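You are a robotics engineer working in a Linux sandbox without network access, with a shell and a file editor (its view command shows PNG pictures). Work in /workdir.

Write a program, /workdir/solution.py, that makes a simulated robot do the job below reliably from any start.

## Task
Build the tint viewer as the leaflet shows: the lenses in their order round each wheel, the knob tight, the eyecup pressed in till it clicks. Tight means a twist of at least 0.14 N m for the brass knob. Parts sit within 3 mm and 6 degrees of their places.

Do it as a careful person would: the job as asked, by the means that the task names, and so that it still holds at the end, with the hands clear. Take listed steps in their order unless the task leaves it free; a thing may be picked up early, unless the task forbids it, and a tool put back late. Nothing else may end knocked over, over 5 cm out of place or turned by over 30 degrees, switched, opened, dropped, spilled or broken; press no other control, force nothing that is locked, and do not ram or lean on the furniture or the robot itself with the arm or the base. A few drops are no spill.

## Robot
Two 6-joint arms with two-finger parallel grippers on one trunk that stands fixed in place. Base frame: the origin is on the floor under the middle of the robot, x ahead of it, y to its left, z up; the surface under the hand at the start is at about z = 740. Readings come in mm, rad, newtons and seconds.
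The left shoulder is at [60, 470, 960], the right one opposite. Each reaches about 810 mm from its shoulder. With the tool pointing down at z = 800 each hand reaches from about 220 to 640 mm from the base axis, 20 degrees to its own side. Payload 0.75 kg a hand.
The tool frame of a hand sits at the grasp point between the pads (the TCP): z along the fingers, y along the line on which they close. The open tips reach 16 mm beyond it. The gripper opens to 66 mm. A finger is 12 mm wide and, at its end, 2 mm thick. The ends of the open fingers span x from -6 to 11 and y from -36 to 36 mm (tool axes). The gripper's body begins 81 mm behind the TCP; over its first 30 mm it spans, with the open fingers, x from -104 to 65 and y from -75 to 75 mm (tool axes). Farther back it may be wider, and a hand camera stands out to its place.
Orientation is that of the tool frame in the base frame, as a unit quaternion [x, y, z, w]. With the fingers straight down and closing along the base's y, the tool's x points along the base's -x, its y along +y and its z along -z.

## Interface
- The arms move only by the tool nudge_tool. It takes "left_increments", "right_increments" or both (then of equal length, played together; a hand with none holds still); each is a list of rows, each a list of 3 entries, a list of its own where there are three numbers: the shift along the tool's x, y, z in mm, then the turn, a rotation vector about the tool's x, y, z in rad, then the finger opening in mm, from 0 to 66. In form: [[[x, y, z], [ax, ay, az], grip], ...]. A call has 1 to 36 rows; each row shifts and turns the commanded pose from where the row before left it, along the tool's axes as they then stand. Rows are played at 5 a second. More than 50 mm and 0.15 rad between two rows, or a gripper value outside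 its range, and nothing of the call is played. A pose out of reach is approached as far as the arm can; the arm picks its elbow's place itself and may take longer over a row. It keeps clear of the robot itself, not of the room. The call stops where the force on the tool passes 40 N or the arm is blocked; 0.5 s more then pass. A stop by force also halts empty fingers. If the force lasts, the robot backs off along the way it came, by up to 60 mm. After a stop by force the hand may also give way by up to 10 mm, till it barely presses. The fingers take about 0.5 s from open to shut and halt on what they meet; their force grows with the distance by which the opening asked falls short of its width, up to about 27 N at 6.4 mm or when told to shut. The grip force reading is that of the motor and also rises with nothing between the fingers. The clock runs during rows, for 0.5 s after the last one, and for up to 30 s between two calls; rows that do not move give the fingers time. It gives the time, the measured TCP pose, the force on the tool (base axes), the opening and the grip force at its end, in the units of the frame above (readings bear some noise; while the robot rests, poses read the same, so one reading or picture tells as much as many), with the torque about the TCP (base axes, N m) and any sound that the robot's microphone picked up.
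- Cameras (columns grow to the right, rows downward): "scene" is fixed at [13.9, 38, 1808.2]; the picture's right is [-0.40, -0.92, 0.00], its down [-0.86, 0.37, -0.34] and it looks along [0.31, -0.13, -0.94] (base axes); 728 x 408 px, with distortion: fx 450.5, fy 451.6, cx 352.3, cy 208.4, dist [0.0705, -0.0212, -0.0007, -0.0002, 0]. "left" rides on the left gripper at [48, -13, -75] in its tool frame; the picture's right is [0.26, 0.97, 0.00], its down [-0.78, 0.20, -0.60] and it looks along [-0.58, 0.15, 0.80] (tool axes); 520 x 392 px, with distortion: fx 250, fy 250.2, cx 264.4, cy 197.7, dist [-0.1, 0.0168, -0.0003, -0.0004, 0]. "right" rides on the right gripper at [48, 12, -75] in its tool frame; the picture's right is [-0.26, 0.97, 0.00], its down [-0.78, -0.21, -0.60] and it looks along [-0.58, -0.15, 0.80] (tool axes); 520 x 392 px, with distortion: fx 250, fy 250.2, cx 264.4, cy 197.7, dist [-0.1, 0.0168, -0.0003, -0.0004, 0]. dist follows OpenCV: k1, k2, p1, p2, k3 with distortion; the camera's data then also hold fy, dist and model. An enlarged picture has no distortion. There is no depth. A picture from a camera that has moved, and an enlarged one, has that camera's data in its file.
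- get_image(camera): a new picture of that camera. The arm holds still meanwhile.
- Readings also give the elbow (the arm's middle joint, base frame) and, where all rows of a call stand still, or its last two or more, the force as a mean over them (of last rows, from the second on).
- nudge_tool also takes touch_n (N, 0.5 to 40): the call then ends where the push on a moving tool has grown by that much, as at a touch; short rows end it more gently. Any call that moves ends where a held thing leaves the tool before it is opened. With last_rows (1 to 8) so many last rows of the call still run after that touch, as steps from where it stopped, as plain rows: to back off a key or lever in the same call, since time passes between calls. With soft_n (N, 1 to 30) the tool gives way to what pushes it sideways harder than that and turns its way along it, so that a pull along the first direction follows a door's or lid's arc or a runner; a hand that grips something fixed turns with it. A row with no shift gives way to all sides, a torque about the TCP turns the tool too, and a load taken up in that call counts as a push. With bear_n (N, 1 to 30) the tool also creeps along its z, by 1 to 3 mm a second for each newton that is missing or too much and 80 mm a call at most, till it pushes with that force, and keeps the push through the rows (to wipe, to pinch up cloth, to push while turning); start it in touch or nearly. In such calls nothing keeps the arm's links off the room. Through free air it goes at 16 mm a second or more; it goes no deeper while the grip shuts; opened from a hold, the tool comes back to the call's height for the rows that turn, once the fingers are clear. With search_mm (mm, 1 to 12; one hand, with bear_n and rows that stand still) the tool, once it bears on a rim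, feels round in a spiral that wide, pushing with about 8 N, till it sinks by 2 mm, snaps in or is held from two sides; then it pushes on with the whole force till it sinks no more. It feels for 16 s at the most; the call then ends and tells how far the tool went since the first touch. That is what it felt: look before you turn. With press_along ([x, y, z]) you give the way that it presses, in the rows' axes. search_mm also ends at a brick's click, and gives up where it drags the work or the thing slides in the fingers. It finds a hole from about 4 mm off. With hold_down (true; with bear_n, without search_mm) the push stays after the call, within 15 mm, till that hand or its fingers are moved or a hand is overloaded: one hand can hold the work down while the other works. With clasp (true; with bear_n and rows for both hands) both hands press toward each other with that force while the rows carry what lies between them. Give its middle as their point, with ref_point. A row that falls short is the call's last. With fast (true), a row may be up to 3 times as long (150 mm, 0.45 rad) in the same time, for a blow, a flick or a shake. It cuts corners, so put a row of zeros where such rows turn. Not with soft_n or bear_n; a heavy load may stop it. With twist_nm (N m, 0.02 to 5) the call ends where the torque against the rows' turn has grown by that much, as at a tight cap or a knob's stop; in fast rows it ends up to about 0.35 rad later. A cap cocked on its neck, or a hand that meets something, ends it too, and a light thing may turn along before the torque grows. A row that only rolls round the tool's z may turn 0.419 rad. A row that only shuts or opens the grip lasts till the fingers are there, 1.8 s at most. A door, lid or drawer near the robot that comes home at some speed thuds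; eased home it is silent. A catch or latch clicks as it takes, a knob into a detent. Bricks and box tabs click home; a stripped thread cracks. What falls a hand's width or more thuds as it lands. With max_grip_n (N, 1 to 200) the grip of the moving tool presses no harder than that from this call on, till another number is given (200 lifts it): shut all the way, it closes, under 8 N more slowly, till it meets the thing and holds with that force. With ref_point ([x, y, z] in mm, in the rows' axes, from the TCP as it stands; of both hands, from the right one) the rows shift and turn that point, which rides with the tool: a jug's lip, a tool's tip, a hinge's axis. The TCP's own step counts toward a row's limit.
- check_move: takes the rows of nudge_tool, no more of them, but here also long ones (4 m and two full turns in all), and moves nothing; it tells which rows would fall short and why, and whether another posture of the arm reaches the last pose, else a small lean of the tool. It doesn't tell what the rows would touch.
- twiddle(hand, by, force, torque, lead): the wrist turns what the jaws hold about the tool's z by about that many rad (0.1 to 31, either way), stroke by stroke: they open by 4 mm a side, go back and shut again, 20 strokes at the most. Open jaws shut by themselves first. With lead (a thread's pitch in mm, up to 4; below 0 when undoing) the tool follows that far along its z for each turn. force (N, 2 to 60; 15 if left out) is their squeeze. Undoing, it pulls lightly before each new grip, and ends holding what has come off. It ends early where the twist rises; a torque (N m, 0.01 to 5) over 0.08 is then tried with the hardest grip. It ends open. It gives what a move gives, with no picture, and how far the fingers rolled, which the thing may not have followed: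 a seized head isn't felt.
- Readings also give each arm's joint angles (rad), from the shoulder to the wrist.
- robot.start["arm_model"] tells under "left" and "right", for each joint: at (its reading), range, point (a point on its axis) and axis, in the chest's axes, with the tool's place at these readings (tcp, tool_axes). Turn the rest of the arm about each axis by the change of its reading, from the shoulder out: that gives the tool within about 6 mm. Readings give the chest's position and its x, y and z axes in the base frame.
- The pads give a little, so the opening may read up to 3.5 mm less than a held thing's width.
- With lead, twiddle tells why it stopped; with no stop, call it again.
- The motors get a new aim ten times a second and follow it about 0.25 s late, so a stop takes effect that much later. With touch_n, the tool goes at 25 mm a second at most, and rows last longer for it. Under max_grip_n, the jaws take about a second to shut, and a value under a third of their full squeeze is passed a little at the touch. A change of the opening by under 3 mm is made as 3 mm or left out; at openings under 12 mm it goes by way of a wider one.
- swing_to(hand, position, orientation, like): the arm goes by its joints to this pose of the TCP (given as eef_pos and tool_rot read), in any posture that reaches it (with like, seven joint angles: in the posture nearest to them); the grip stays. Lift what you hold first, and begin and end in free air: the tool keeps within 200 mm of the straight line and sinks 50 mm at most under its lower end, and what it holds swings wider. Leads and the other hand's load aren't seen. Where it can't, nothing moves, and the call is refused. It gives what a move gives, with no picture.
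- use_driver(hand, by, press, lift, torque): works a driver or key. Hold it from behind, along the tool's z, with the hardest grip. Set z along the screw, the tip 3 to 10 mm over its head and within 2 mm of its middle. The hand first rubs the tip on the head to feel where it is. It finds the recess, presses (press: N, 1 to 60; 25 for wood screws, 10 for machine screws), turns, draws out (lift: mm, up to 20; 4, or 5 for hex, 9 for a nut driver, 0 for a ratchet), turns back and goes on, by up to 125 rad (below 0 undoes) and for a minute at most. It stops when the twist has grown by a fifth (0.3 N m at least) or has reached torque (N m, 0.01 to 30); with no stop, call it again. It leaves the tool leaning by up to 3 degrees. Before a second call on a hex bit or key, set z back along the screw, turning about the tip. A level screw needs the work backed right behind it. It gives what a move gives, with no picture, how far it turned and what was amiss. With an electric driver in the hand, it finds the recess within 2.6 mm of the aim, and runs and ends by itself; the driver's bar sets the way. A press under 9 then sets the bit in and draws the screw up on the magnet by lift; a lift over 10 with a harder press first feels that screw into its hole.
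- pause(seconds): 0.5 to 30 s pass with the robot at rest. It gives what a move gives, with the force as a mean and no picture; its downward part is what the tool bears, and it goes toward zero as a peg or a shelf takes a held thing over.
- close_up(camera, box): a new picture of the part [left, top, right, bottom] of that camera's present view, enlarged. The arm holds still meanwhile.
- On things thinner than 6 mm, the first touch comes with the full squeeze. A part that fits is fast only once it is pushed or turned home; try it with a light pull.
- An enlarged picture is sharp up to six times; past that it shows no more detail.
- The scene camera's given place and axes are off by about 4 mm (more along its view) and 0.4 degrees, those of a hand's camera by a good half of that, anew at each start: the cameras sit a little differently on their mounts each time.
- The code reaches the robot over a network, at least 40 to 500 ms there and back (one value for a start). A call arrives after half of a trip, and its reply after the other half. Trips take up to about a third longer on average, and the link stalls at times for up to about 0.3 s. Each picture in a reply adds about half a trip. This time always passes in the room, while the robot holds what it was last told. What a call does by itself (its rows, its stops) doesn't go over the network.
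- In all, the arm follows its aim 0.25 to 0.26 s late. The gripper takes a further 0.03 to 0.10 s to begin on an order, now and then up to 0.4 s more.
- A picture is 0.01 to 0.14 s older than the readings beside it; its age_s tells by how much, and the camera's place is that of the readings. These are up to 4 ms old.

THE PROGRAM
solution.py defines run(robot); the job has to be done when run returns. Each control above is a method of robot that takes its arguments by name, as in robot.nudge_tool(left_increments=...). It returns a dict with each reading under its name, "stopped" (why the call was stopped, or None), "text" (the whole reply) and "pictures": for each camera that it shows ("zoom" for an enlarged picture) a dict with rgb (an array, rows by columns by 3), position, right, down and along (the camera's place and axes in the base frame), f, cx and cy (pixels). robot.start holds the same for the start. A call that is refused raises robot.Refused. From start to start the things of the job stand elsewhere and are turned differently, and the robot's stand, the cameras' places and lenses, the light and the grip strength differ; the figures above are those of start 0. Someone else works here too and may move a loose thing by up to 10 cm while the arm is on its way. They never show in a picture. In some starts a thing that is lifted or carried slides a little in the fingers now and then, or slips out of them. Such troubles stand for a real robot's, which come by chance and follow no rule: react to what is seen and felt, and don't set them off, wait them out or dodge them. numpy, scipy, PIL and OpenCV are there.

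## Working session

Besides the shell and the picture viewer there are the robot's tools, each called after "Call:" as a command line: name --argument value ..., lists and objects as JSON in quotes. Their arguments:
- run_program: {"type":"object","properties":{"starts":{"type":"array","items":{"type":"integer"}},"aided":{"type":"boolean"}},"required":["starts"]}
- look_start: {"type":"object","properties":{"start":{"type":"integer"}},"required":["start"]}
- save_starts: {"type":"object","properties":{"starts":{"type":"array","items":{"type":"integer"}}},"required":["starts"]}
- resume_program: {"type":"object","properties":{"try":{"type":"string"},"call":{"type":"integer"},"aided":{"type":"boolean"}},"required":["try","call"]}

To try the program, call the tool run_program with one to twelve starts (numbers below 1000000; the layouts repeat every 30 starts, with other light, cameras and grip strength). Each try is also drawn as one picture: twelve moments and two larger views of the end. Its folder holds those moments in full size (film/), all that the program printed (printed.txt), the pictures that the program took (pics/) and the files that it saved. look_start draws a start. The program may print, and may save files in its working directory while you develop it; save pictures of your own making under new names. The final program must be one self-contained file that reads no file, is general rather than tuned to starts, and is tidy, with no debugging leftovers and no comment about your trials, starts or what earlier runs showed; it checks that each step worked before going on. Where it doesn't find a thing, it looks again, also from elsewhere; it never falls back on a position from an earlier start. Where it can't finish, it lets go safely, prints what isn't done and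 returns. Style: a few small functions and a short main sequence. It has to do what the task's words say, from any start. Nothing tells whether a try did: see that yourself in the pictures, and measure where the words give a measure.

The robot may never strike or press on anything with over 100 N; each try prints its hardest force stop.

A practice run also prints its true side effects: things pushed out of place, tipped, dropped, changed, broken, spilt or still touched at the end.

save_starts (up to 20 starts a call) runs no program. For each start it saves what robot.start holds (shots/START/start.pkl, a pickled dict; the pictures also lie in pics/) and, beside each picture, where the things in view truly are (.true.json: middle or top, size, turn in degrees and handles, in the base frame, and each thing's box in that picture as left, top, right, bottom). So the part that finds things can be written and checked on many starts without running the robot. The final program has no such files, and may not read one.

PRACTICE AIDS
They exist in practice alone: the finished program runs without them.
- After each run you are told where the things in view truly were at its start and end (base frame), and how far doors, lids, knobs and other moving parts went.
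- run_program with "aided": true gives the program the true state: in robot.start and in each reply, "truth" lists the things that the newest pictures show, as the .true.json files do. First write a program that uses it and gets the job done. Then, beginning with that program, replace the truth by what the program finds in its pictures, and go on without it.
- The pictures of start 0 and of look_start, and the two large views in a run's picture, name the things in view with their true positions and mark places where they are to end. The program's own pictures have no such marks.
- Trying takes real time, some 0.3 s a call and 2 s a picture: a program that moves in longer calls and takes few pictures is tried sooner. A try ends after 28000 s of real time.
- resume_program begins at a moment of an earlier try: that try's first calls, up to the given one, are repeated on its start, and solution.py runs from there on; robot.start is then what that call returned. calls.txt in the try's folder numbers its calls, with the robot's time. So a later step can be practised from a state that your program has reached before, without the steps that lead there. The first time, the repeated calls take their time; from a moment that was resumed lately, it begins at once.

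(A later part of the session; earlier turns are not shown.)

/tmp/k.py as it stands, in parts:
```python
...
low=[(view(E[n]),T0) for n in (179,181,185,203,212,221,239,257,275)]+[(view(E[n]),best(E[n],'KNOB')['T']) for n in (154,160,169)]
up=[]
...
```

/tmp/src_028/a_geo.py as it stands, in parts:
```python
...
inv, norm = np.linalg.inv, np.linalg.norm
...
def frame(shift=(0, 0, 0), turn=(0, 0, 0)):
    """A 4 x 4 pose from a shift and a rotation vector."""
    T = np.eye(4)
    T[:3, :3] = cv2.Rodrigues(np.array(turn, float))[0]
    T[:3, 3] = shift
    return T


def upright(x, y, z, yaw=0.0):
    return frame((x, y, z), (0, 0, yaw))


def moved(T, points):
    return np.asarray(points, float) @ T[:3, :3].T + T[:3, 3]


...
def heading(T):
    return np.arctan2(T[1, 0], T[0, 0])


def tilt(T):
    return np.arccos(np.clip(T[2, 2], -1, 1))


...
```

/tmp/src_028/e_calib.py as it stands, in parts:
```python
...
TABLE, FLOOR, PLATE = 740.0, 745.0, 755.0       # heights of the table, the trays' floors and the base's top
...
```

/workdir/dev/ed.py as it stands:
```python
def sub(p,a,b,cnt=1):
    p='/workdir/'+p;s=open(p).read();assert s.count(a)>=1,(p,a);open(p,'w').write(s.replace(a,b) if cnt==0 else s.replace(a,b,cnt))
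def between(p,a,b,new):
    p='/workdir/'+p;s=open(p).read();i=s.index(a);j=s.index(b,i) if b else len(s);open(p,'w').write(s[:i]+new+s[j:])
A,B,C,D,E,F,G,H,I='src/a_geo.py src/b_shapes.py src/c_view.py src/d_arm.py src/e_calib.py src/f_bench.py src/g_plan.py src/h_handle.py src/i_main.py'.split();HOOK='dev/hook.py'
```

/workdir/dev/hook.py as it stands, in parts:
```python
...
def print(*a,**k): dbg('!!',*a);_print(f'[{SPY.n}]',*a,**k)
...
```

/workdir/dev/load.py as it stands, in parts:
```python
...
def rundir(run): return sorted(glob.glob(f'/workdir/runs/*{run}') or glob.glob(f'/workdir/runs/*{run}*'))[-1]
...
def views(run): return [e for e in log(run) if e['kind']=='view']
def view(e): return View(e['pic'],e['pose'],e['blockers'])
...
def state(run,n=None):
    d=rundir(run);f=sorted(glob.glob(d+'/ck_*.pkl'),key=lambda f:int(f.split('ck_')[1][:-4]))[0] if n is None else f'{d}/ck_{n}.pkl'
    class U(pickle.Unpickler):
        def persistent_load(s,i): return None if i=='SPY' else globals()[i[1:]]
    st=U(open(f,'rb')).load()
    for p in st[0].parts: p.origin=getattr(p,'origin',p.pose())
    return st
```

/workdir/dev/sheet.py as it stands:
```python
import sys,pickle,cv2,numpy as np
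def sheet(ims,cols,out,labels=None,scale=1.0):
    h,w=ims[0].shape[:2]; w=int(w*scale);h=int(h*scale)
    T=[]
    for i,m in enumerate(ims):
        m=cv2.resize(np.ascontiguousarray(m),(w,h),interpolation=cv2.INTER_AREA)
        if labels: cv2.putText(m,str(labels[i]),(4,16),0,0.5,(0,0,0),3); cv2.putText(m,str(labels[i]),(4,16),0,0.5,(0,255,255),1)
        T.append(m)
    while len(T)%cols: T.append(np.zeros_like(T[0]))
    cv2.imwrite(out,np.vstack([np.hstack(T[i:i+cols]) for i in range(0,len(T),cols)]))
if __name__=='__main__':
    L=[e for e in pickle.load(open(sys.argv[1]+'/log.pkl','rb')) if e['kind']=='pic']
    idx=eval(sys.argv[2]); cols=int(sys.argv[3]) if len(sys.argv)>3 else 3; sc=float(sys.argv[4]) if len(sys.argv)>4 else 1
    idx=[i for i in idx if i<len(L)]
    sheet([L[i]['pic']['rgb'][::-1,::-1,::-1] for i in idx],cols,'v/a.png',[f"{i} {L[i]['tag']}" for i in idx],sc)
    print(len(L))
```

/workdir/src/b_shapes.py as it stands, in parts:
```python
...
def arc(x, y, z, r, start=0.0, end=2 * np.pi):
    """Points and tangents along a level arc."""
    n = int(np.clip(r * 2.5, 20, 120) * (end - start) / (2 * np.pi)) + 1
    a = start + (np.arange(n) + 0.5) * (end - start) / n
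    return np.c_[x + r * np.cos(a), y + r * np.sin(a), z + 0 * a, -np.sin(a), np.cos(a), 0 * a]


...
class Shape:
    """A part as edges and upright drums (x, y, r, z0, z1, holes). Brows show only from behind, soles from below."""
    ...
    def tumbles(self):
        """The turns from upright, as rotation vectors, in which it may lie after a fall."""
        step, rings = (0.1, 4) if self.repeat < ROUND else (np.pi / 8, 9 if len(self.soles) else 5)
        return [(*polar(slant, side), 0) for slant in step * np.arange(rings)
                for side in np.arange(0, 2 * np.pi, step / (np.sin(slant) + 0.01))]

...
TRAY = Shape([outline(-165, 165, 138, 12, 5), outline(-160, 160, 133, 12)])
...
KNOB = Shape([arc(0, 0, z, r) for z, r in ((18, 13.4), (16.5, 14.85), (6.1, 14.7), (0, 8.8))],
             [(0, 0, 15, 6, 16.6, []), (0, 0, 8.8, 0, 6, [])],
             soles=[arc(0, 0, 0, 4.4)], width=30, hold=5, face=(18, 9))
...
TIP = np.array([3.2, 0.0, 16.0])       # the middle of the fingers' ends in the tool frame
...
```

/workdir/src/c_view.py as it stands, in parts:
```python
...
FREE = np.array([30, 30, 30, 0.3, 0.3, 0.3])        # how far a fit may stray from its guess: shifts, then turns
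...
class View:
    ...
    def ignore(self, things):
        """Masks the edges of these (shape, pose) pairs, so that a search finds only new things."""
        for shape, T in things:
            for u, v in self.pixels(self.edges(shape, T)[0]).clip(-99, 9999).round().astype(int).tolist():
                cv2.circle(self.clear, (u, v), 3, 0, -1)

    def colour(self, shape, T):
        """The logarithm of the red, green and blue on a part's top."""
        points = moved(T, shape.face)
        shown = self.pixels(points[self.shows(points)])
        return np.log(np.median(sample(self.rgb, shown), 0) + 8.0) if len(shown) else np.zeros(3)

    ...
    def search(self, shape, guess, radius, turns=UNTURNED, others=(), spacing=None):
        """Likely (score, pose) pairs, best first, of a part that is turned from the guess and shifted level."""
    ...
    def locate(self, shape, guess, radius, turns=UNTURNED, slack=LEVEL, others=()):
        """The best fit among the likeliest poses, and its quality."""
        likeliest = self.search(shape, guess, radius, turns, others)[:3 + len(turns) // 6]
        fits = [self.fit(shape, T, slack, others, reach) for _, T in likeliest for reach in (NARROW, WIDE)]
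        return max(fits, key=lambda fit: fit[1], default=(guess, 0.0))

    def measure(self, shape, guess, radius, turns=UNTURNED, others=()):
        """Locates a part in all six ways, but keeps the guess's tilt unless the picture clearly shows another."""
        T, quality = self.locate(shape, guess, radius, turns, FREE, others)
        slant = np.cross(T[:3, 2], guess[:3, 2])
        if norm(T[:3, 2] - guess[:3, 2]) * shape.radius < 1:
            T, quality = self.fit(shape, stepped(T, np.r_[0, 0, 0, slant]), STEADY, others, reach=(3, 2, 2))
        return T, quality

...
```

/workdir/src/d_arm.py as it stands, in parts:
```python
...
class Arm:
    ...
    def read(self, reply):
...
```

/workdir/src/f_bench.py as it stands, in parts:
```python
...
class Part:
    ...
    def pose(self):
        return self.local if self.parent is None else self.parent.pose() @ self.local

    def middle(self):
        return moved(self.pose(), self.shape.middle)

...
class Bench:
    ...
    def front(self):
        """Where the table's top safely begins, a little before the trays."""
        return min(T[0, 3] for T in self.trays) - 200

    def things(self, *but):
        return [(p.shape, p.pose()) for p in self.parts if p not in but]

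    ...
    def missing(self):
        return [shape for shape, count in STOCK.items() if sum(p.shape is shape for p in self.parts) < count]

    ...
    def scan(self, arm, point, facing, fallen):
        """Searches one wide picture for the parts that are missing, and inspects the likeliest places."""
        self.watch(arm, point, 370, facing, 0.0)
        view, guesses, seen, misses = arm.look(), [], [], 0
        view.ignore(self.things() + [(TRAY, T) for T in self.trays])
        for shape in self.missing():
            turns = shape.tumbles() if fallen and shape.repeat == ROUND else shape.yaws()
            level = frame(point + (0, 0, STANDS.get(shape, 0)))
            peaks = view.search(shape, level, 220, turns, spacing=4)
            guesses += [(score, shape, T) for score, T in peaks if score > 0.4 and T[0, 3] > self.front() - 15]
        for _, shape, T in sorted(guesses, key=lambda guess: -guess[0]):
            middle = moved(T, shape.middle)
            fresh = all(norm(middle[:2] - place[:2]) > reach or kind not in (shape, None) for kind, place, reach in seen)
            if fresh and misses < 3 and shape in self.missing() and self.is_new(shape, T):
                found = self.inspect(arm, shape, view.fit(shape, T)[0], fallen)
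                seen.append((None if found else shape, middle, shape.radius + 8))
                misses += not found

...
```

```bash
cd /workdir && cat dev/load.py dev/show.py dev/embed.py dev/lint.py
```

```text
import pickle,numpy as np,sys,cv2,glob
sys.path.insert(0,'/workdir/dev')
exec(''.join(open(f).read() for f in sorted(glob.glob('/workdir/src/*.py'))))
np.set_printoptions(suppress=True,precision=2,linewidth=200)
def rundir(run): return sorted(glob.glob(f'/workdir/runs/*{run}') or glob.glob(f'/workdir/runs/*{run}*'))[-1]
def log(run): return pickle.load(open(rundir(run)+'/log.pkl','rb'))
def views(run): return [e for e in log(run) if e['kind']=='view']
def view(e): return View(e['pic'],e['pose'],e['blockers'])
class Fake:
    def __init__(s,start): s.start=start
def state(run,n=None):
    d=rundir(run);f=sorted(glob.glob(d+'/ck_*.pkl'),key=lambda f:int(f.split('ck_')[1][:-4]))[0] if n is None else f'{d}/ck_{n}.pkl'
    class U(pickle.Unpickler):
        def persistent_load(s,i): return None if i=='SPY' else globals()[i[1:]]
    st=U(open(f,'rb')).load()
    for p in st[0].parts: p.origin=getattr(p,'origin',p.pose())
    return st
# python3 dev/show.py run "[view idx]" cols scale : views with their best fits drawn
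import sys,pickle,cv2,numpy as np,glob
sys.path.insert(0,'/workdir/dev')
from sheet import sheet
run=sys.argv[1] if '/' in sys.argv[1] else sorted(glob.glob(f'runs/*{sys.argv[1]}') or glob.glob(f'runs/*{sys.argv[1]}*'))[-1]
L=[e for e in pickle.load(open(run+'/log.pkl','rb')) if e['kind']=='view']
if len(sys.argv)<3:
    for i,e in enumerate(L):
        b={}
        for f in e['fits']: b[f['name']]=max(b.get(f['name'],0),round(float(f['q']),2))
        print(i,'call',e['n'],b)
    sys.exit()
a=sys.argv[2]
idx=[i for i,e in enumerate(L) if e['n'] in eval(a[1:])] if a[0]=='c' else [i for i in eval(a) if i<len(L)]
cols=int(sys.argv[3]) if len(sys.argv)>3 else 3;sc=float(sys.argv[4]) if len(sys.argv)>4 else 1;ims=[];lab=[]
for i in idx:
    e=L[i];P=e['pic'];im=np.ascontiguousarray(P['rgb'][:,:,::-1]);T=e['pose'];b={}
    if len(sys.argv)<6:
        for B in e['blockers']:
            v=(B-T[:3,3])@T[:3,:3];u=v[:,:2]/np.maximum(v[:,2:],1)*P['f']+[P['cx'],P['cy']];cv2.polylines(im,[cv2.convexHull(u.clip(-9999,9999).astype(np.int32))],True,(255,200,0))
        for f in e['fits']:
            k=(f['name'],tuple((f['T'][:2,3]/25).round()) if f['q']>.5 else 0)
            if k not in b or f['q']>=b[k]['q']:b[k]=f
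        for k,f in b.items():
            if f['q']<=.5 and any(g['name']==f['name'] and g['q']>.5 for g in b.values()):continue
            for u in f['px']:cv2.circle(im,(int(u[0]*16),int(u[1]*16)),14,(0,0,255) if f['q']>.5 else (255,0,255),-1,16,4)
    q={}
    for f in e['fits']:q[f['name'][:3]]=max(q.get(f['name'][:3],0),f['q'])
    ims.append(im[::-1,::-1]);lab.append(f"{i} c{e['n']} "+' '.join(f'{k}{v:.2f}' for k,v in q.items()))
sheet(ims,cols,'v/a.png',lab,sc);print(len(L))
# python3 dev/embed.py runs/X n  -> /tmp/ck.py defines STATE()
import sys,base64,zlib
b=base64.b64encode(zlib.compress(open(f'{sys.argv[1]}/ck_{sys.argv[2]}.pkl','rb').read())).decode()
open('/tmp/ck.py','w').write(f'def STATE(): return restore("{b}",{sys.argv[2]})\n')
import ast,sys,builtins,glob,symtable,re
src=''.join(open(f).read() for f in sorted(glob.glob('/workdir/src/*.py')))
top=symtable.symtable(src,'s','exec');G={s.get_name() for s in top.get_symbols() if s.is_assigned() or s.is_imported() or s.is_namespace()}
used=set()
def walk(t):
    for s in t.get_symbols():
        if s.is_global() and s.is_referenced():
            used.add(s.get_name())
            if s.get_name() not in G and not hasattr(builtins,s.get_name()): print('undefined',s.get_name(),'in',t.get_name())
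        if t.get_type()=='function' and s.is_local() and not s.is_referenced() and s.get_name() not in('_','.0','self') and not any(s.get_name() in [x.get_name() for x in c.get_symbols()] for c in t.get_children()): print('unused local',s.get_name(),'in',t.get_name())
    for c in t.get_children(): walk(c)
walk(top)
print('unused globals',G-used-{'run'})
tree=ast.parse(src)
meth={f.name for c in ast.walk(tree) if isinstance(c,ast.ClassDef) for f in c.body if isinstance(f,ast.FunctionDef)}
attrs={n.attr for n in ast.walk(tree) if isinstance(n,ast.Attribute) and isinstance(n.ctx,ast.Load)}
stored={n.attr for n in ast.walk(tree) if isinstance(n,ast.Attribute) and isinstance(n.ctx,ast.Store)}
print('unused methods',meth-attrs-{'__init__'});print('stored, never read',stored-attrs)
own={n.attr for n in ast.walk(tree) if isinstance(n,ast.Attribute) and isinstance(n.value,ast.Name) and n.value.id in('self','arm','bench','part','view','seat','shape','calibration','stop','giver','taker','free','p')}
print('unknown attrs',own-meth-stored)
print('long lines',[(i+1,len(l)) for i,l in enumerate(src.splitlines()) if len(l)>120])
```

```bash
cd /workdir && grep -l -i knob shots/*/pics/*.true.json | head; python3 - <<'E'
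import json,glob
seen=0
for f in sorted(glob.glob('/workdir/shots/*/pics/*.true.json')):
    d=json.load(open(f))
    L=d if isinstance(d,list) else d.get('things',d)
    for t in (L if isinstance(L,list) else L.values()):
        s=json.dumps(t)
        if 'knob' in s or 'eyecup' in s:
            print(f[9:],s[:300]);seen+=1
    if seen>6:break
E
cat > /tmp/k2.py <<'E'
exec(open('/tmp/k.py').read().split('p=np.array')[0])
from sheet import sheet
ims=[v.rgb[::-1,::-1,::-1] for v,T in low[:4]+low[9:12]+up[:5]]
sheet(ims,4,'/workdir/v/a.png',[str(i) for i in range(12)],0.8)
E
python3 /tmp/k2.py
```

```text
(no output)
```

View /workdir/v/a.png

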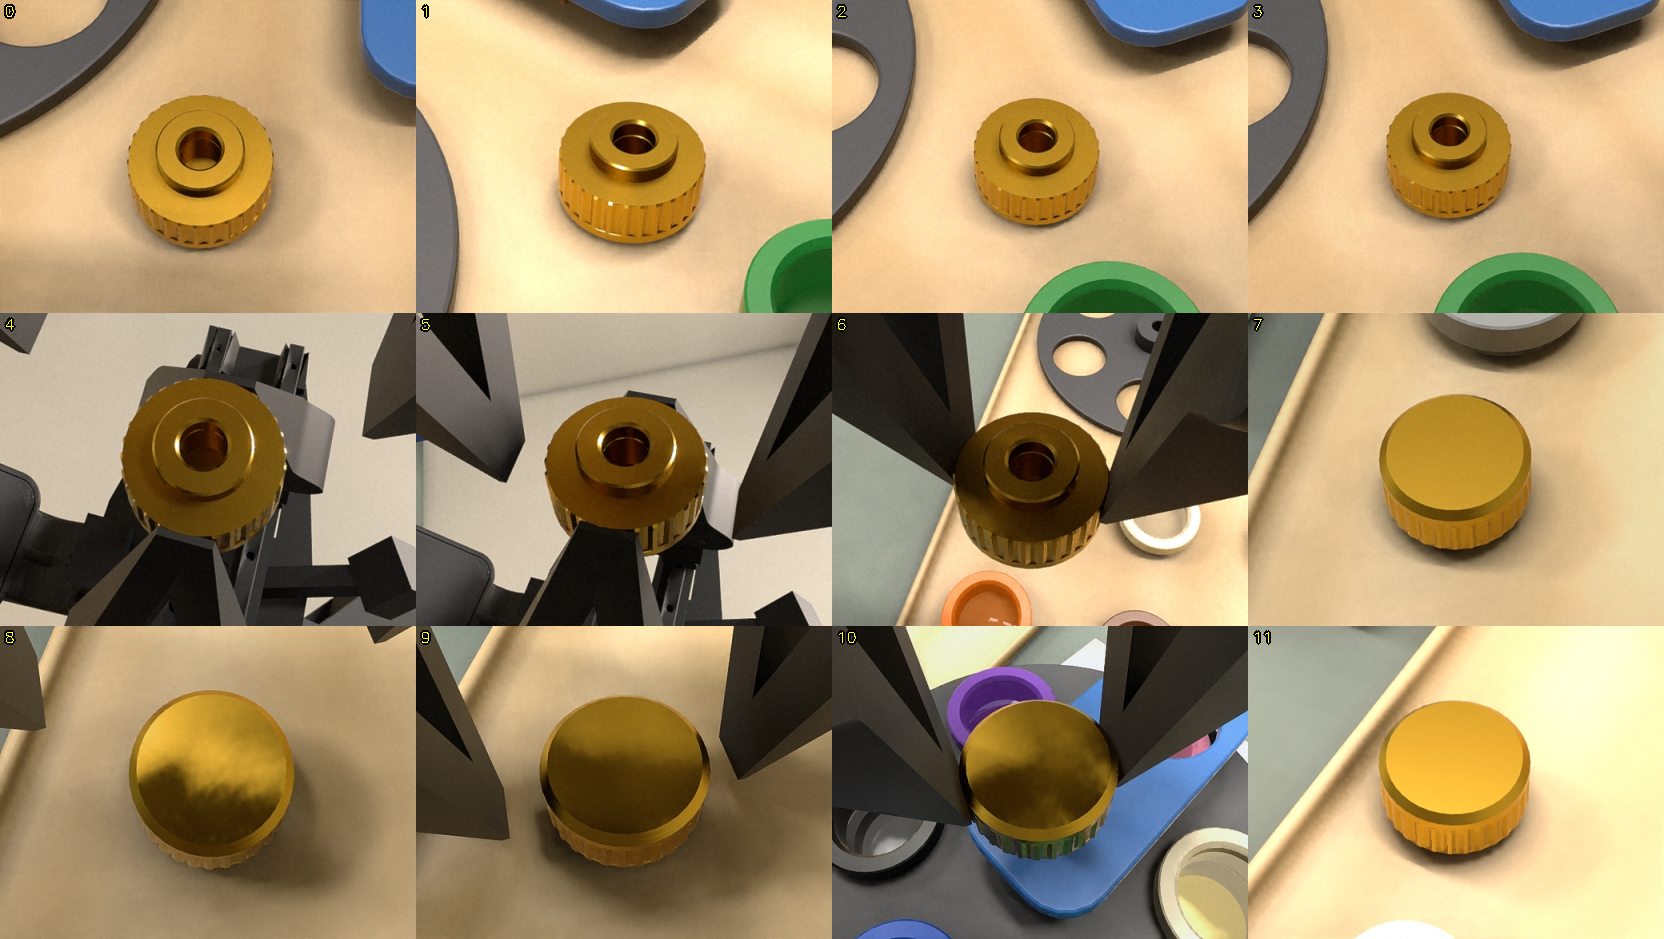

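```bash
cd /workdir && cat > /tmp/k3.py <<'E'
exec(open('/tmp/k.py').read().split('def make')[0])
def ev(sh,items):
    F=[v.locate(sh,T,6,slack=FREE) for v,T in items];return np.array([q for T,q in F]),np.array([T[2,3] for T,q in F]),np.array([np.degrees(tilt(T)) for T,q in F])
for name,sh in dict(old=KNOB,
  a=Shape([arc(0,0,z,r) for z,r in ((18,13.35),(16.5,14.85),(4.1,14.4),(0,8.5))],[(0,0,14.9,4,16.6,[]),(0,0,8.8,0,4,[])],soles=[arc(0,0,0,4.85)],face=(18,9)),
  b=Shape([arc(0,0,z,r) for z,r in ((18,13.4),(16.5,14.85),(4.1,14.5),(0.2,8.6))],[(0,0,14.9,4,16.6,[]),(0,0,8.8,0,4,[])],soles=[arc(0,0,0,4.85)],face=(18,9)),
  c=Shape([arc(0,0,z,r) for z,r in ((18,13.4),(16.5,14.85),(4.3,14.5),(0.7,8.9))],[(0,0,14.9,4.2,16.6,[]),(0,0,8.9,0.6,4,[])],soles=[arc(0,0,0,4.85),arc(0,0,0,8.2)],face=(18,9)),
  ).items():
    print(name)
    for items in (low,up):
        q,z,t=ev(sh,items);print(' ',q.mean().round(2),q.min().round(2),z[:9].round(1) if items is low else np.median(z[z<760]).round(1), np.abs(t[:9]-180).round(1) if items is low else np.median(t).round(1))
E
python3 /tmp/k3.py
```

```text
old
  0.63 0.56 [756.8 763.3 762.4 762.  762.9 763.6 762.1 763.9 762.1] [0.4 1.3 3.3 3.4 6.2 0.6 3.4 1.1 3.3]
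  0.88 0.84 744.3 0.2
a
  0.76 0.61 [763.6 762.2 762.8 762.8 763.5 762.6 762.5 762.5 762.9] [0.9 0.5 0.8 0.7 1.2 0.8 1.  0.9 0.7]
  0.9 0.82 744.6 0.2
b
  0.78 0.63 [762.8 761.8 762.  762.2 763.2 762.  762.1 761.9 762.4] [0.5 0.2 0.5 0.3 0.8 0.4 0.5 0.5 0.3]
  0.88 0.81 744.4 0.2
c
  0.69 0.55 [762.8 760.7 762.8 762.2 763.2 762.5 762.4 762.5 762.5] [3.3 0.9 0.5 0.7 1.2 0.5 0.7 0.6 0.6]
  0.87 0.81 744.5 0.3
```

```bash
cd /workdir && python3 - <<'E'
exec(open('dev/ed.py').read())
between(B,'KNOB = Shape(','EYECUP =','''KNOB = Shape([arc(0, 0, z, r) for z, r in ((18, 13.35), (16.5, 14.85), (4.1, 14.4), (0, 8.5))],
             [(0, 0, 14.9, 4, 16.6, []), (0, 0, 8.8, 0, 4, [])],
             soles=[arc(0, 0, 0, 4.85)], width=30, hold=5, face=(18, 9))
''')
E
ls shots/3/pics; python3 - <<'E'
import json,glob
for s in (0,1,3,10,17):
    d=json.load(open(glob.glob(f'/workdir/shots/{s}/pics/*scene*.true.json')[0]))
    print(s,type(d), str(d)[:900] if s==0 else '')
E
python3 - <<'E'
exec(open('/workdir/dev/load.py').read())
import os
for r in ('028_start0','028_start2','028_start3','028_start13','028_start17','028_start18'):
    ns=sorted(int(f.split('ck_')[1][:-4]) for f in glob.glob(rundir(r)+'/ck_*.pkl'))
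    b=state(r,ns[1])[0]
    print(r,[(T[:2,3].round(),np.degrees(heading(T)).round(1)) for T in b.trays],b.front().round(),'parts x',min(p.middle()[0] for p in b.parts).round(),max(p.middle()[0] for p in b.parts).round(),len(b.parts))
E
```

```text
000_left.json
000_left.png
000_left.true.json
000_right.json
000_right.png
000_right.true.json
000_scene.json
000_scene.png
000_scene.true.json
0 <class 'dict'> {'time_s': 0.0, 'things': [{'name': 'tint viewer base', 'centre': [463.0, -158.0, 787.0], 'size': [150.0, 190.0, 95.0], 'yaw': -91.0, 'tilt': 0, 'foot_top_z': [740.0, 835.0], 'box': [315, 127, 397, 212]}, {'name': 'white spacer', 'centre': [289.0, 34.0, 755.0], 'size': [26.0, 26.0, 8.0], 'yaw': -90.0, 'tilt': 0, 'foot_top_z': [751.0, 759.0], 'box': [304, 253, 315, 264]}, {'name': 'white spacer', 'centre': [359.0, 34.0, 755.0], 'size': [26.0, 26.0, 8.0], 'yaw': -90.0, 'tilt': 0, 'foot_top_z': [751.0, 759.0], 'box': [294, 227, 305, 238]}, {'name': 'white spacer', 'centre': [289.0, -294.0, 755.0], 'size': [26.0, 26.0, 8.0], 'yaw': -90.0, 'tilt': 0, 'foot_top_z': [751.0, 759.0], 'box': [428, 201, 439, 212]}, {'name': 'lens wheel', 'centre': [483.0, 180.0, 754.0], 'size': [160.0, 160.0, 18.0], 'yaw': -90.0, 'tilt': 0, 'foot_top_z': [745.0, 763.0], 'box': [194, 185, 258, 243]}, {'name': 'red t
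1 <class 'dict'> 
3 <class 'dict'> 
10 <class 'dict'> 
17 <class 'dict'> 
028_start0 [(array([411., 131.]), np.float64(0.4)), (array([ 414., -392.]), np.float64(0.2))] 211.0 parts x 276.0 507.0 21
028_start2 [(array([465., 279.]), np.float64(1.4)), (array([ 463., -241.]), np.float64(0.1))] 263.0 parts x 318.0 556.0 21
028_start3 [(array([459., 182.]), np.float64(-0.0)), (array([ 454., -344.]), np.float64(-0.2))] 254.0 parts x 336.0 550.0 21
028_start13 [(array([453., 286.]), np.float64(0.3)), (array([ 457., -239.]), np.float64(0.3))] 253.0 parts x 318.0 547.0 21
028_start17 [(array([515., 227.]), np.float64(-0.1)), (array([ 505., -307.]), np.float64(0.3))] 305.0 parts x 384.0 603.0 21
028_start18 [(array([507., 134.]), np.float64(0.1)), (array([ 507., -392.]), np.float64(0.1))] 307.0 parts x 386.0 598.0 21
```

View /workdir/start0/pics/000_scene.png

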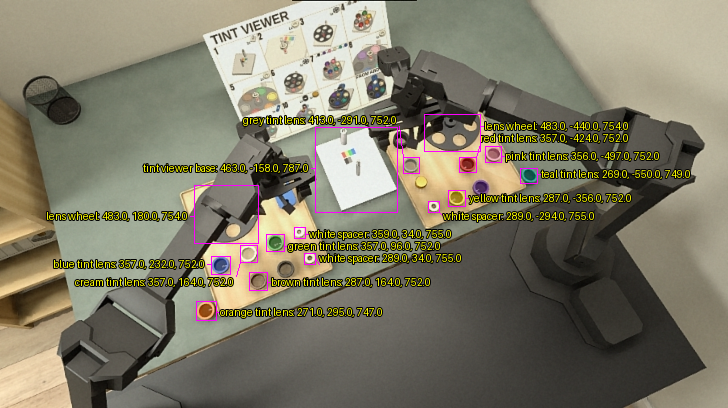

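```bash
cd /workdir && python3 - <<'E'
exec(open('dev/ed.py').read())
sub(C,'''    def colour(self, shape, T):''','''    def confine(self, near, far, height):
        """Masks all that lies, at this height, outside a range of the base's x."""
        flat = (np.dstack(np.indices(self.clear.shape)[::-1]) - self.centre) / self.focus
        rays = flat @ self.pose[:3, :2].T + self.pose[:3, 2]
        x = self.eye[0] + rays[..., 0] * (height - self.eye[2]) / np.minimum(rays[..., 2], -1e-6)
        self.clear *= (near < x) & (x < far)

    def colour(self, shape, T):''')
sub(F,'''        view.ignore(self.things() + [(TRAY, T) for T in self.trays])
''','''        view.ignore(self.things() + [(TRAY, T) for T in self.trays])
        view.confine(self.front(), self.front() + 390, TABLE)
''')
sub(F,"if score > 0.4 and T[0, 3] > self.front() - 15]","if score > 0.4]")
E
grep -n "checkpoint\|put down\|inspect KNOB\|found" runs/029_start3/dbg.txt | awk -F'[][ ]' '$2<520' | head -70; python3 dev/show.py 029_start3 | awk '$3>180 && $3<290' | cut -c1-100
```

```text
1:[140 0s] == checkpoint flip KNOB
15:[177 277s] put down at [464.35 139.76 753.68] tilt 178.3
18:[181 284s] == checkpoint rescue KNOB
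19:[185 296s] inspect KNOB [467. 138. 748.] 0.55 
20:[187 302s] inspect KNOB [653. -77. 748.] 0.33 
21:[189 308s] inspect KNOB [655. -39. 748.] 0.3 
22:[194 327s] inspect KNOB [451. 119. 764.] 0.51 
23:[196 333s] inspect KNOB [ 253. -129.  772.] 0.54 
24:[198 338s] inspect KNOB [ 267. -175.  772.] 0.42 
25:[203 357s] inspect KNOB [461. 143. 746.] 0.58 
26:[205 364s] inspect KNOB [681.  38. 748.] 0.55 
27:[207 370s] inspect KNOB [674.  66. 748.] 0.48 
28:[212 390s] inspect KNOB [460. 132. 769.] 0.64 
29:[214 397s] inspect KNOB [ 245. -235.  775.] 0.65 
30:[216 402s] inspect KNOB [265. -60. 769.] 0.42 
31:[221 421s] inspect KNOB [459. 153. 746.] 0.54 
32:[223 427s] inspect KNOB [536. 231. 762.] 0.45 
33:[225 433s] inspect KNOB [673. -89. 760.] 0.47 
34:[230 454s] inspect KNOB [246. 156. 772.] 0.52 
35:[232 458s] inspect KNOB [246. 133. 772.] 0.49 
36:[234 465s] inspect KNOB [ 249. -275.  772.] 0.57 
37:[239 482s] inspect KNOB [466. 137. 748.] 0.62 
38:[241 488s] inspect KNOB [270. -27. 754.] 0.46 
39:[243 495s] inspect KNOB [535. 127. 751.] 0.65 
40:[248 513s] inspect KNOB [ 669. -197.  760.] 0.43 
41:[250 518s] inspect KNOB [ 663. -142.  760.] 0.44 
42:[252 523s] inspect KNOB [ 664. -166.  760.] 0.38 
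43:[257 542s] inspect KNOB [467. 144. 748.] 0.57 
44:[259 549s] inspect KNOB [ 652. -130.  748.] 0.37 
45:[261 555s] inspect KNOB [662. -75. 748.] 0.41 
46:[266 574s] inspect KNOB [ 670. -195.  760.] 0.42 
47:[268 580s] inspect KNOB [ 679. -142.  760.] 0.45 
48:[270 586s] inspect KNOB [691. -74. 760.] 0.41 
49:[275 606s] inspect KNOB [467. 134. 751.] 0.61 
50:[277 613s] inspect KNOB [252. 255. 754.] 0.56 
51:[279 621s] inspect KNOB [555. 134. 748.] 0.4 
52:[284 639s] inspect KNOB [ 265. -363.  754.] 0.48 
53:[286 646s] inspect KNOB [ 324. -466.  754.] 0.37 
54:[288 652s] inspect KNOB [ 243. -291.  757.] 0.61 
55:[292 668s] inspect KNOB [463. 137. 746.] 0.6 
56:[294 674s] inspect KNOB [563.  32. 757.] 0.44 
57:[296 680s] inspect KNOB [527.  39. 757.] 0.4 
58:[300 695s] inspect KNOB [ 267. -188.  754.] 0.59 
59:[302 700s] inspect KNOB [ 267. -247.  754.] 0.64 
60:[304 706s] inspect KNOB [ 267. -218.  754.] 0.65 
61:[309 725s] inspect KNOB [466. 143. 745.] 0.56 
62:[311 731s] inspect KNOB [692. 134. 748.] 0.65 
63:[313 738s] inspect KNOB [537. 234. 763.] 0.39 
64:[318 754s] inspect KNOB [ 533. -392.  762.] 0.23 
65:[320 759s] inspect KNOB [ 314. -295.  751.] 0.49 
66:[322 764s] inspect KNOB [ 311. -340.  751.] 0.41 
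68:[328 782s] == checkpoint flip LENS
82:[366 848s] put down at [ 568.72 -280.04  750.19] tilt 179.7
85:[370 856s] == checkpoint rescue LENS
86:[374 876s] inspect KNOB [ 574. -280.  745.] 0.5 
89:[382 913s] inspect KNOB [450. 119. 764.] 0.48 
91:[386 926s] inspect KNOB [ 546. -273.  778.] 0.52 
92:[388 932s] inspect KNOB [ 250. -134.  772.] 1.0 
93:[392 947s] inspect KNOB [ 575. -282.  746.] 0.49 
94:[394 953s] inspect KNOB [ 709. -260.  751.] 0.51 
95:[396 959s] inspect KNOB [684. -63. 751.] 0.4 
96:[400 974s] inspect KNOB [459. 132. 769.] 0.54 
97:[402 980s] inspect KNOB [ 265. -234.  769.] 0.35 
98:[404 987s] inspect KNOB [456.  95. 779.] 0.44 
99:[408 1004s] inspect KNOB [ 568. -278.  745.] 0.49 
100:[410 1010s] inspect KNOB [ 789. -310.  754.] 0.54 
101:[412 1016s] inspect KNOB [ 668. -283.  754.] 0.28 
102:[416 1032s] inspect KNOB [246. 165. 772.] 0.49 
103:[418 1037s] inspect KNOB [246. 138. 772.] 0.52 
104:[420 1043s] inspect KNOB [ 249. -273.  772.] 0.47 
7 call 181 {'KNOB': 0.57}
8 call 183 {'KNOB': 0.66}
9 call 185 {'KNOB': 0.55}
10 call 187 {'KNOB': 0.33}
11 call 189 {'KNOB': 0.3}
12 call 192 {'KNOB': 0.51}
13 call 194 {'KNOB': 0.51}
14 call 196 {'KNOB': 0.54}
15 call 198 {'KNOB': 0.42}
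16 call 201 {'KNOB': 0.68}
17 call 203 {'KNOB': 0.58}
18 call 205 {'KNOB': 0.55}
19 call 207 {'KNOB': 0.48}
20 call 210 {'KNOB': 0.65}
21 call 212 {'KNOB': 0.64}
22 call 214 {'KNOB': 0.65}
23 call 216 {'KNOB': 0.42}
24 call 219 {'KNOB': 0.66}
25 call 221 {'KNOB': 0.54}
26 call 223 {'KNOB': 0.45}
27 call 225 {'KNOB': 0.47}
28 call 228 {'KNOB': 0.49}
29 call 230 {'KNOB': 0.52}
30 call 232 {'KNOB': 0.49}
31 call 234 {'KNOB': 0.57}
32 call 237 {'KNOB': 0.64}
33 call 239 {'KNOB': 0.62}
34 call 241 {'KNOB': 0.46}
35 call 243 {'KNOB': 0.65}
36 call 246 {'KNOB': 0.71}
37 call 248 {'KNOB': 0.43}
38 call 250 {'KNOB': 0.44}
39 call 252 {'KNOB': 0.38}
40 call 255 {'KNOB': 0.51}
41 call 257 {'KNOB': 0.57}
42 call 259 {'KNOB': 0.37}
43 call 261 {'KNOB': 0.41}
44 call 264 {'KNOB': 0.73}
45 call 266 {'KNOB': 0.42}
46 call 268 {'KNOB': 0.45}
47 call 270 {'KNOB': 0.41}
48 call 273 {'KNOB': 0.64}
49 call 275 {'KNOB': 0.61}
50 call 277 {'KNOB': 0.56}
51 call 279 {'KNOB': 0.4}
52 call 282 {'KNOB': 0.41}
53 call 284 {'KNOB': 0.48}
54 call 286 {'KNOB': 0.37}
55 call 288 {'KNOB': 0.61}
```

```bash
cd /workdir && cat > /tmp/s.py <<'E'
exec(open('/workdir/dev/load.py').read())
import time
E={e['n']:e for e in views('029_start3')}
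b=state('029_start3',181)[0]
print(b.missing(),b.lost)
for n in (183,192,201,210,219,228,237,246,255,264,273):
    v=view(E[n]);t=time.time()
    v.ignore(b.things()+[(TRAY,T) for T in b.trays]);v.confine(b.front(),b.front()+390,TABLE)
    d=v.pose[:3,:3]@moved(inv(b.arms[0].camera),TIP)
    point=v.eye+d*(745-v.eye[2])/d[2]
    P=v.search(KNOB,frame(point),220,KNOB.tumbles(),spacing=4)
    out=[]
    for s,T in P:
        m=moved(T,KNOB.middle)
        if s>.35 and all(norm(m[:2]-o[1])>23 for o in out): out.append((round(float(s),2),m[:2].round(),round(np.degrees(tilt(T)))))
    print(n,point.round(),'%.0fs'%(time.time()-t),[(s,m.tolist(),t) for s,m,t in out[:5]])
for n in (185,194,203,212,221,239,257,275, 196,214,223,243,234):
    v=view(E[n]);t=time.time();g=E[n]['fits'][0]['guess'];point=moved(g,KNOB.middle)
    level=upright(*point[:2],754,0)@frame(-KNOB.middle)
    T,q=v.measure(KNOB,level,20,KNOB.tumbles(),b.things())
    print(n,'%.0fs'%(time.time()-t),round(q,2),moved(T,KNOB.middle).round(1),round(np.degrees(tilt(T))))
E
python3 /tmp/s.py
```

```text
[<__main__.Shape object at 0x7fade3225910>] [464.35 139.76]
183 [466. 138. 745.] 7s [(0.89, [458.0, 142.0], 23), (0.56, [482.0, 118.0], 113), (0.48, [478.0, 82.0], 68), (0.47, [562.0, 126.0], 68), (0.44, [290.0, -42.0], 90)]
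192 [376. -46. 745.] 7s [(0.86, [456.0, 130.0], 23), (0.49, [464.0, 106.0], 113), (0.47, [472.0, 18.0], 68), (0.46, [448.0, 22.0], 68), (0.45, [420.0, 18.0], 68)]
201 [464. 137. 745.] 7s [(0.91, [460.0, 141.0], 45), (0.52, [480.0, 85.0], 112), (0.51, [528.0, 233.0], 45), (0.48, [296.0, 129.0], 90), (0.46, [468.0, 113.0], 90)]
210 [358. -36. 745.] 7s [(0.74, [462.0, 136.0], 68), (0.55, [450.0, 100.0], 135), (0.5, [574.0, -192.0], 90), (0.49, [354.0, -192.0], 90), (0.47, [442.0, -192.0], 90)]
219 [463. 142. 745.] 7s [(0.66, [459.0, 142.0], 158), (0.55, [535.0, 234.0], 158), (0.51, [519.0, 110.0], 112), (0.51, [371.0, 46.0], 45), (0.49, [411.0, 318.0], 90)]
228 [380. -61. 745.] 7s [(0.51, [568.0, -185.0], 68), (0.5, [328.0, -189.0], 112), (0.49, [468.0, -185.0], 68), (0.49, [444.0, -185.0], 68), (0.48, [536.0, -185.0], 68)]
237 [438. 181. 745.] 7s [(0.95, [458.0, 141.0], 45), (0.62, [538.0, 125.0], 68), (0.58, [578.0, 129.0], 68), (0.54, [534.0, 233.0], 180), (0.52, [290.0, -23.0], 90)]
246 [ 448. -341.  745.] 7s [(0.55, [308.0, -289.0], 90), (0.53, [532.0, -393.0], 158), (0.51, [308.0, -417.0], 90), (0.48, [308.0, -249.0], 90), (0.47, [308.0, -329.0], 90)]
255 [459.  82. 745.] 7s [(0.91, [459.0, 142.0], 45), (0.54, [291.0, -50.0], 90), (0.54, [287.0, -90.0], 90), (0.49, [295.0, 6.0], 90), (0.47, [299.0, 106.0], 90)]
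264 [ 465. -245.  745.] 7s [(0.56, [309.0, -269.0], 90), (0.54, [309.0, -229.0], 90), (0.54, [309.0, -345.0], 90), (0.51, [341.0, -209.0], 90), (0.51, [377.0, -41.0], 90)]
273 [400. 263. 745.] 7s [(0.93, [460.0, 143.0], 68), (0.62, [548.0, 131.0], 45), (0.59, [516.0, 131.0], 45), (0.56, [480.0, 123.0], 45), (0.55, [448.0, 43.0], 45)]
185 3s 0.79 [460.4 141.7 753.8] 179
194 3s 0.65 [460.3 139.1 755.1] 179
203 3s 0.81 [460.6 141.4 753.7] 179
212 3s 0.65 [461.3 139.9 754.3] 179
221 3s 0.75 [460.4 141.6 753.6] 179
239 3s 0.78 [460.8 141.3 753.5] 179
257 3s 0.82 [460.6 141.4 753.5] 179
275 3s 0.78 [460.3 141.8 753.9] 179
196 3s 0.56 [ 232.8 -137.9  758.7] 73
214 3s 0.64 [ 248.8 -242.   762.5] 113
223 2s 0.38 [529.6 237.1 753. ] 115
243 3s 0.63 [500.8 126.3 785.4] 71
234 3s 0.46 [ 261.8 -265.3  701. ] 114
```

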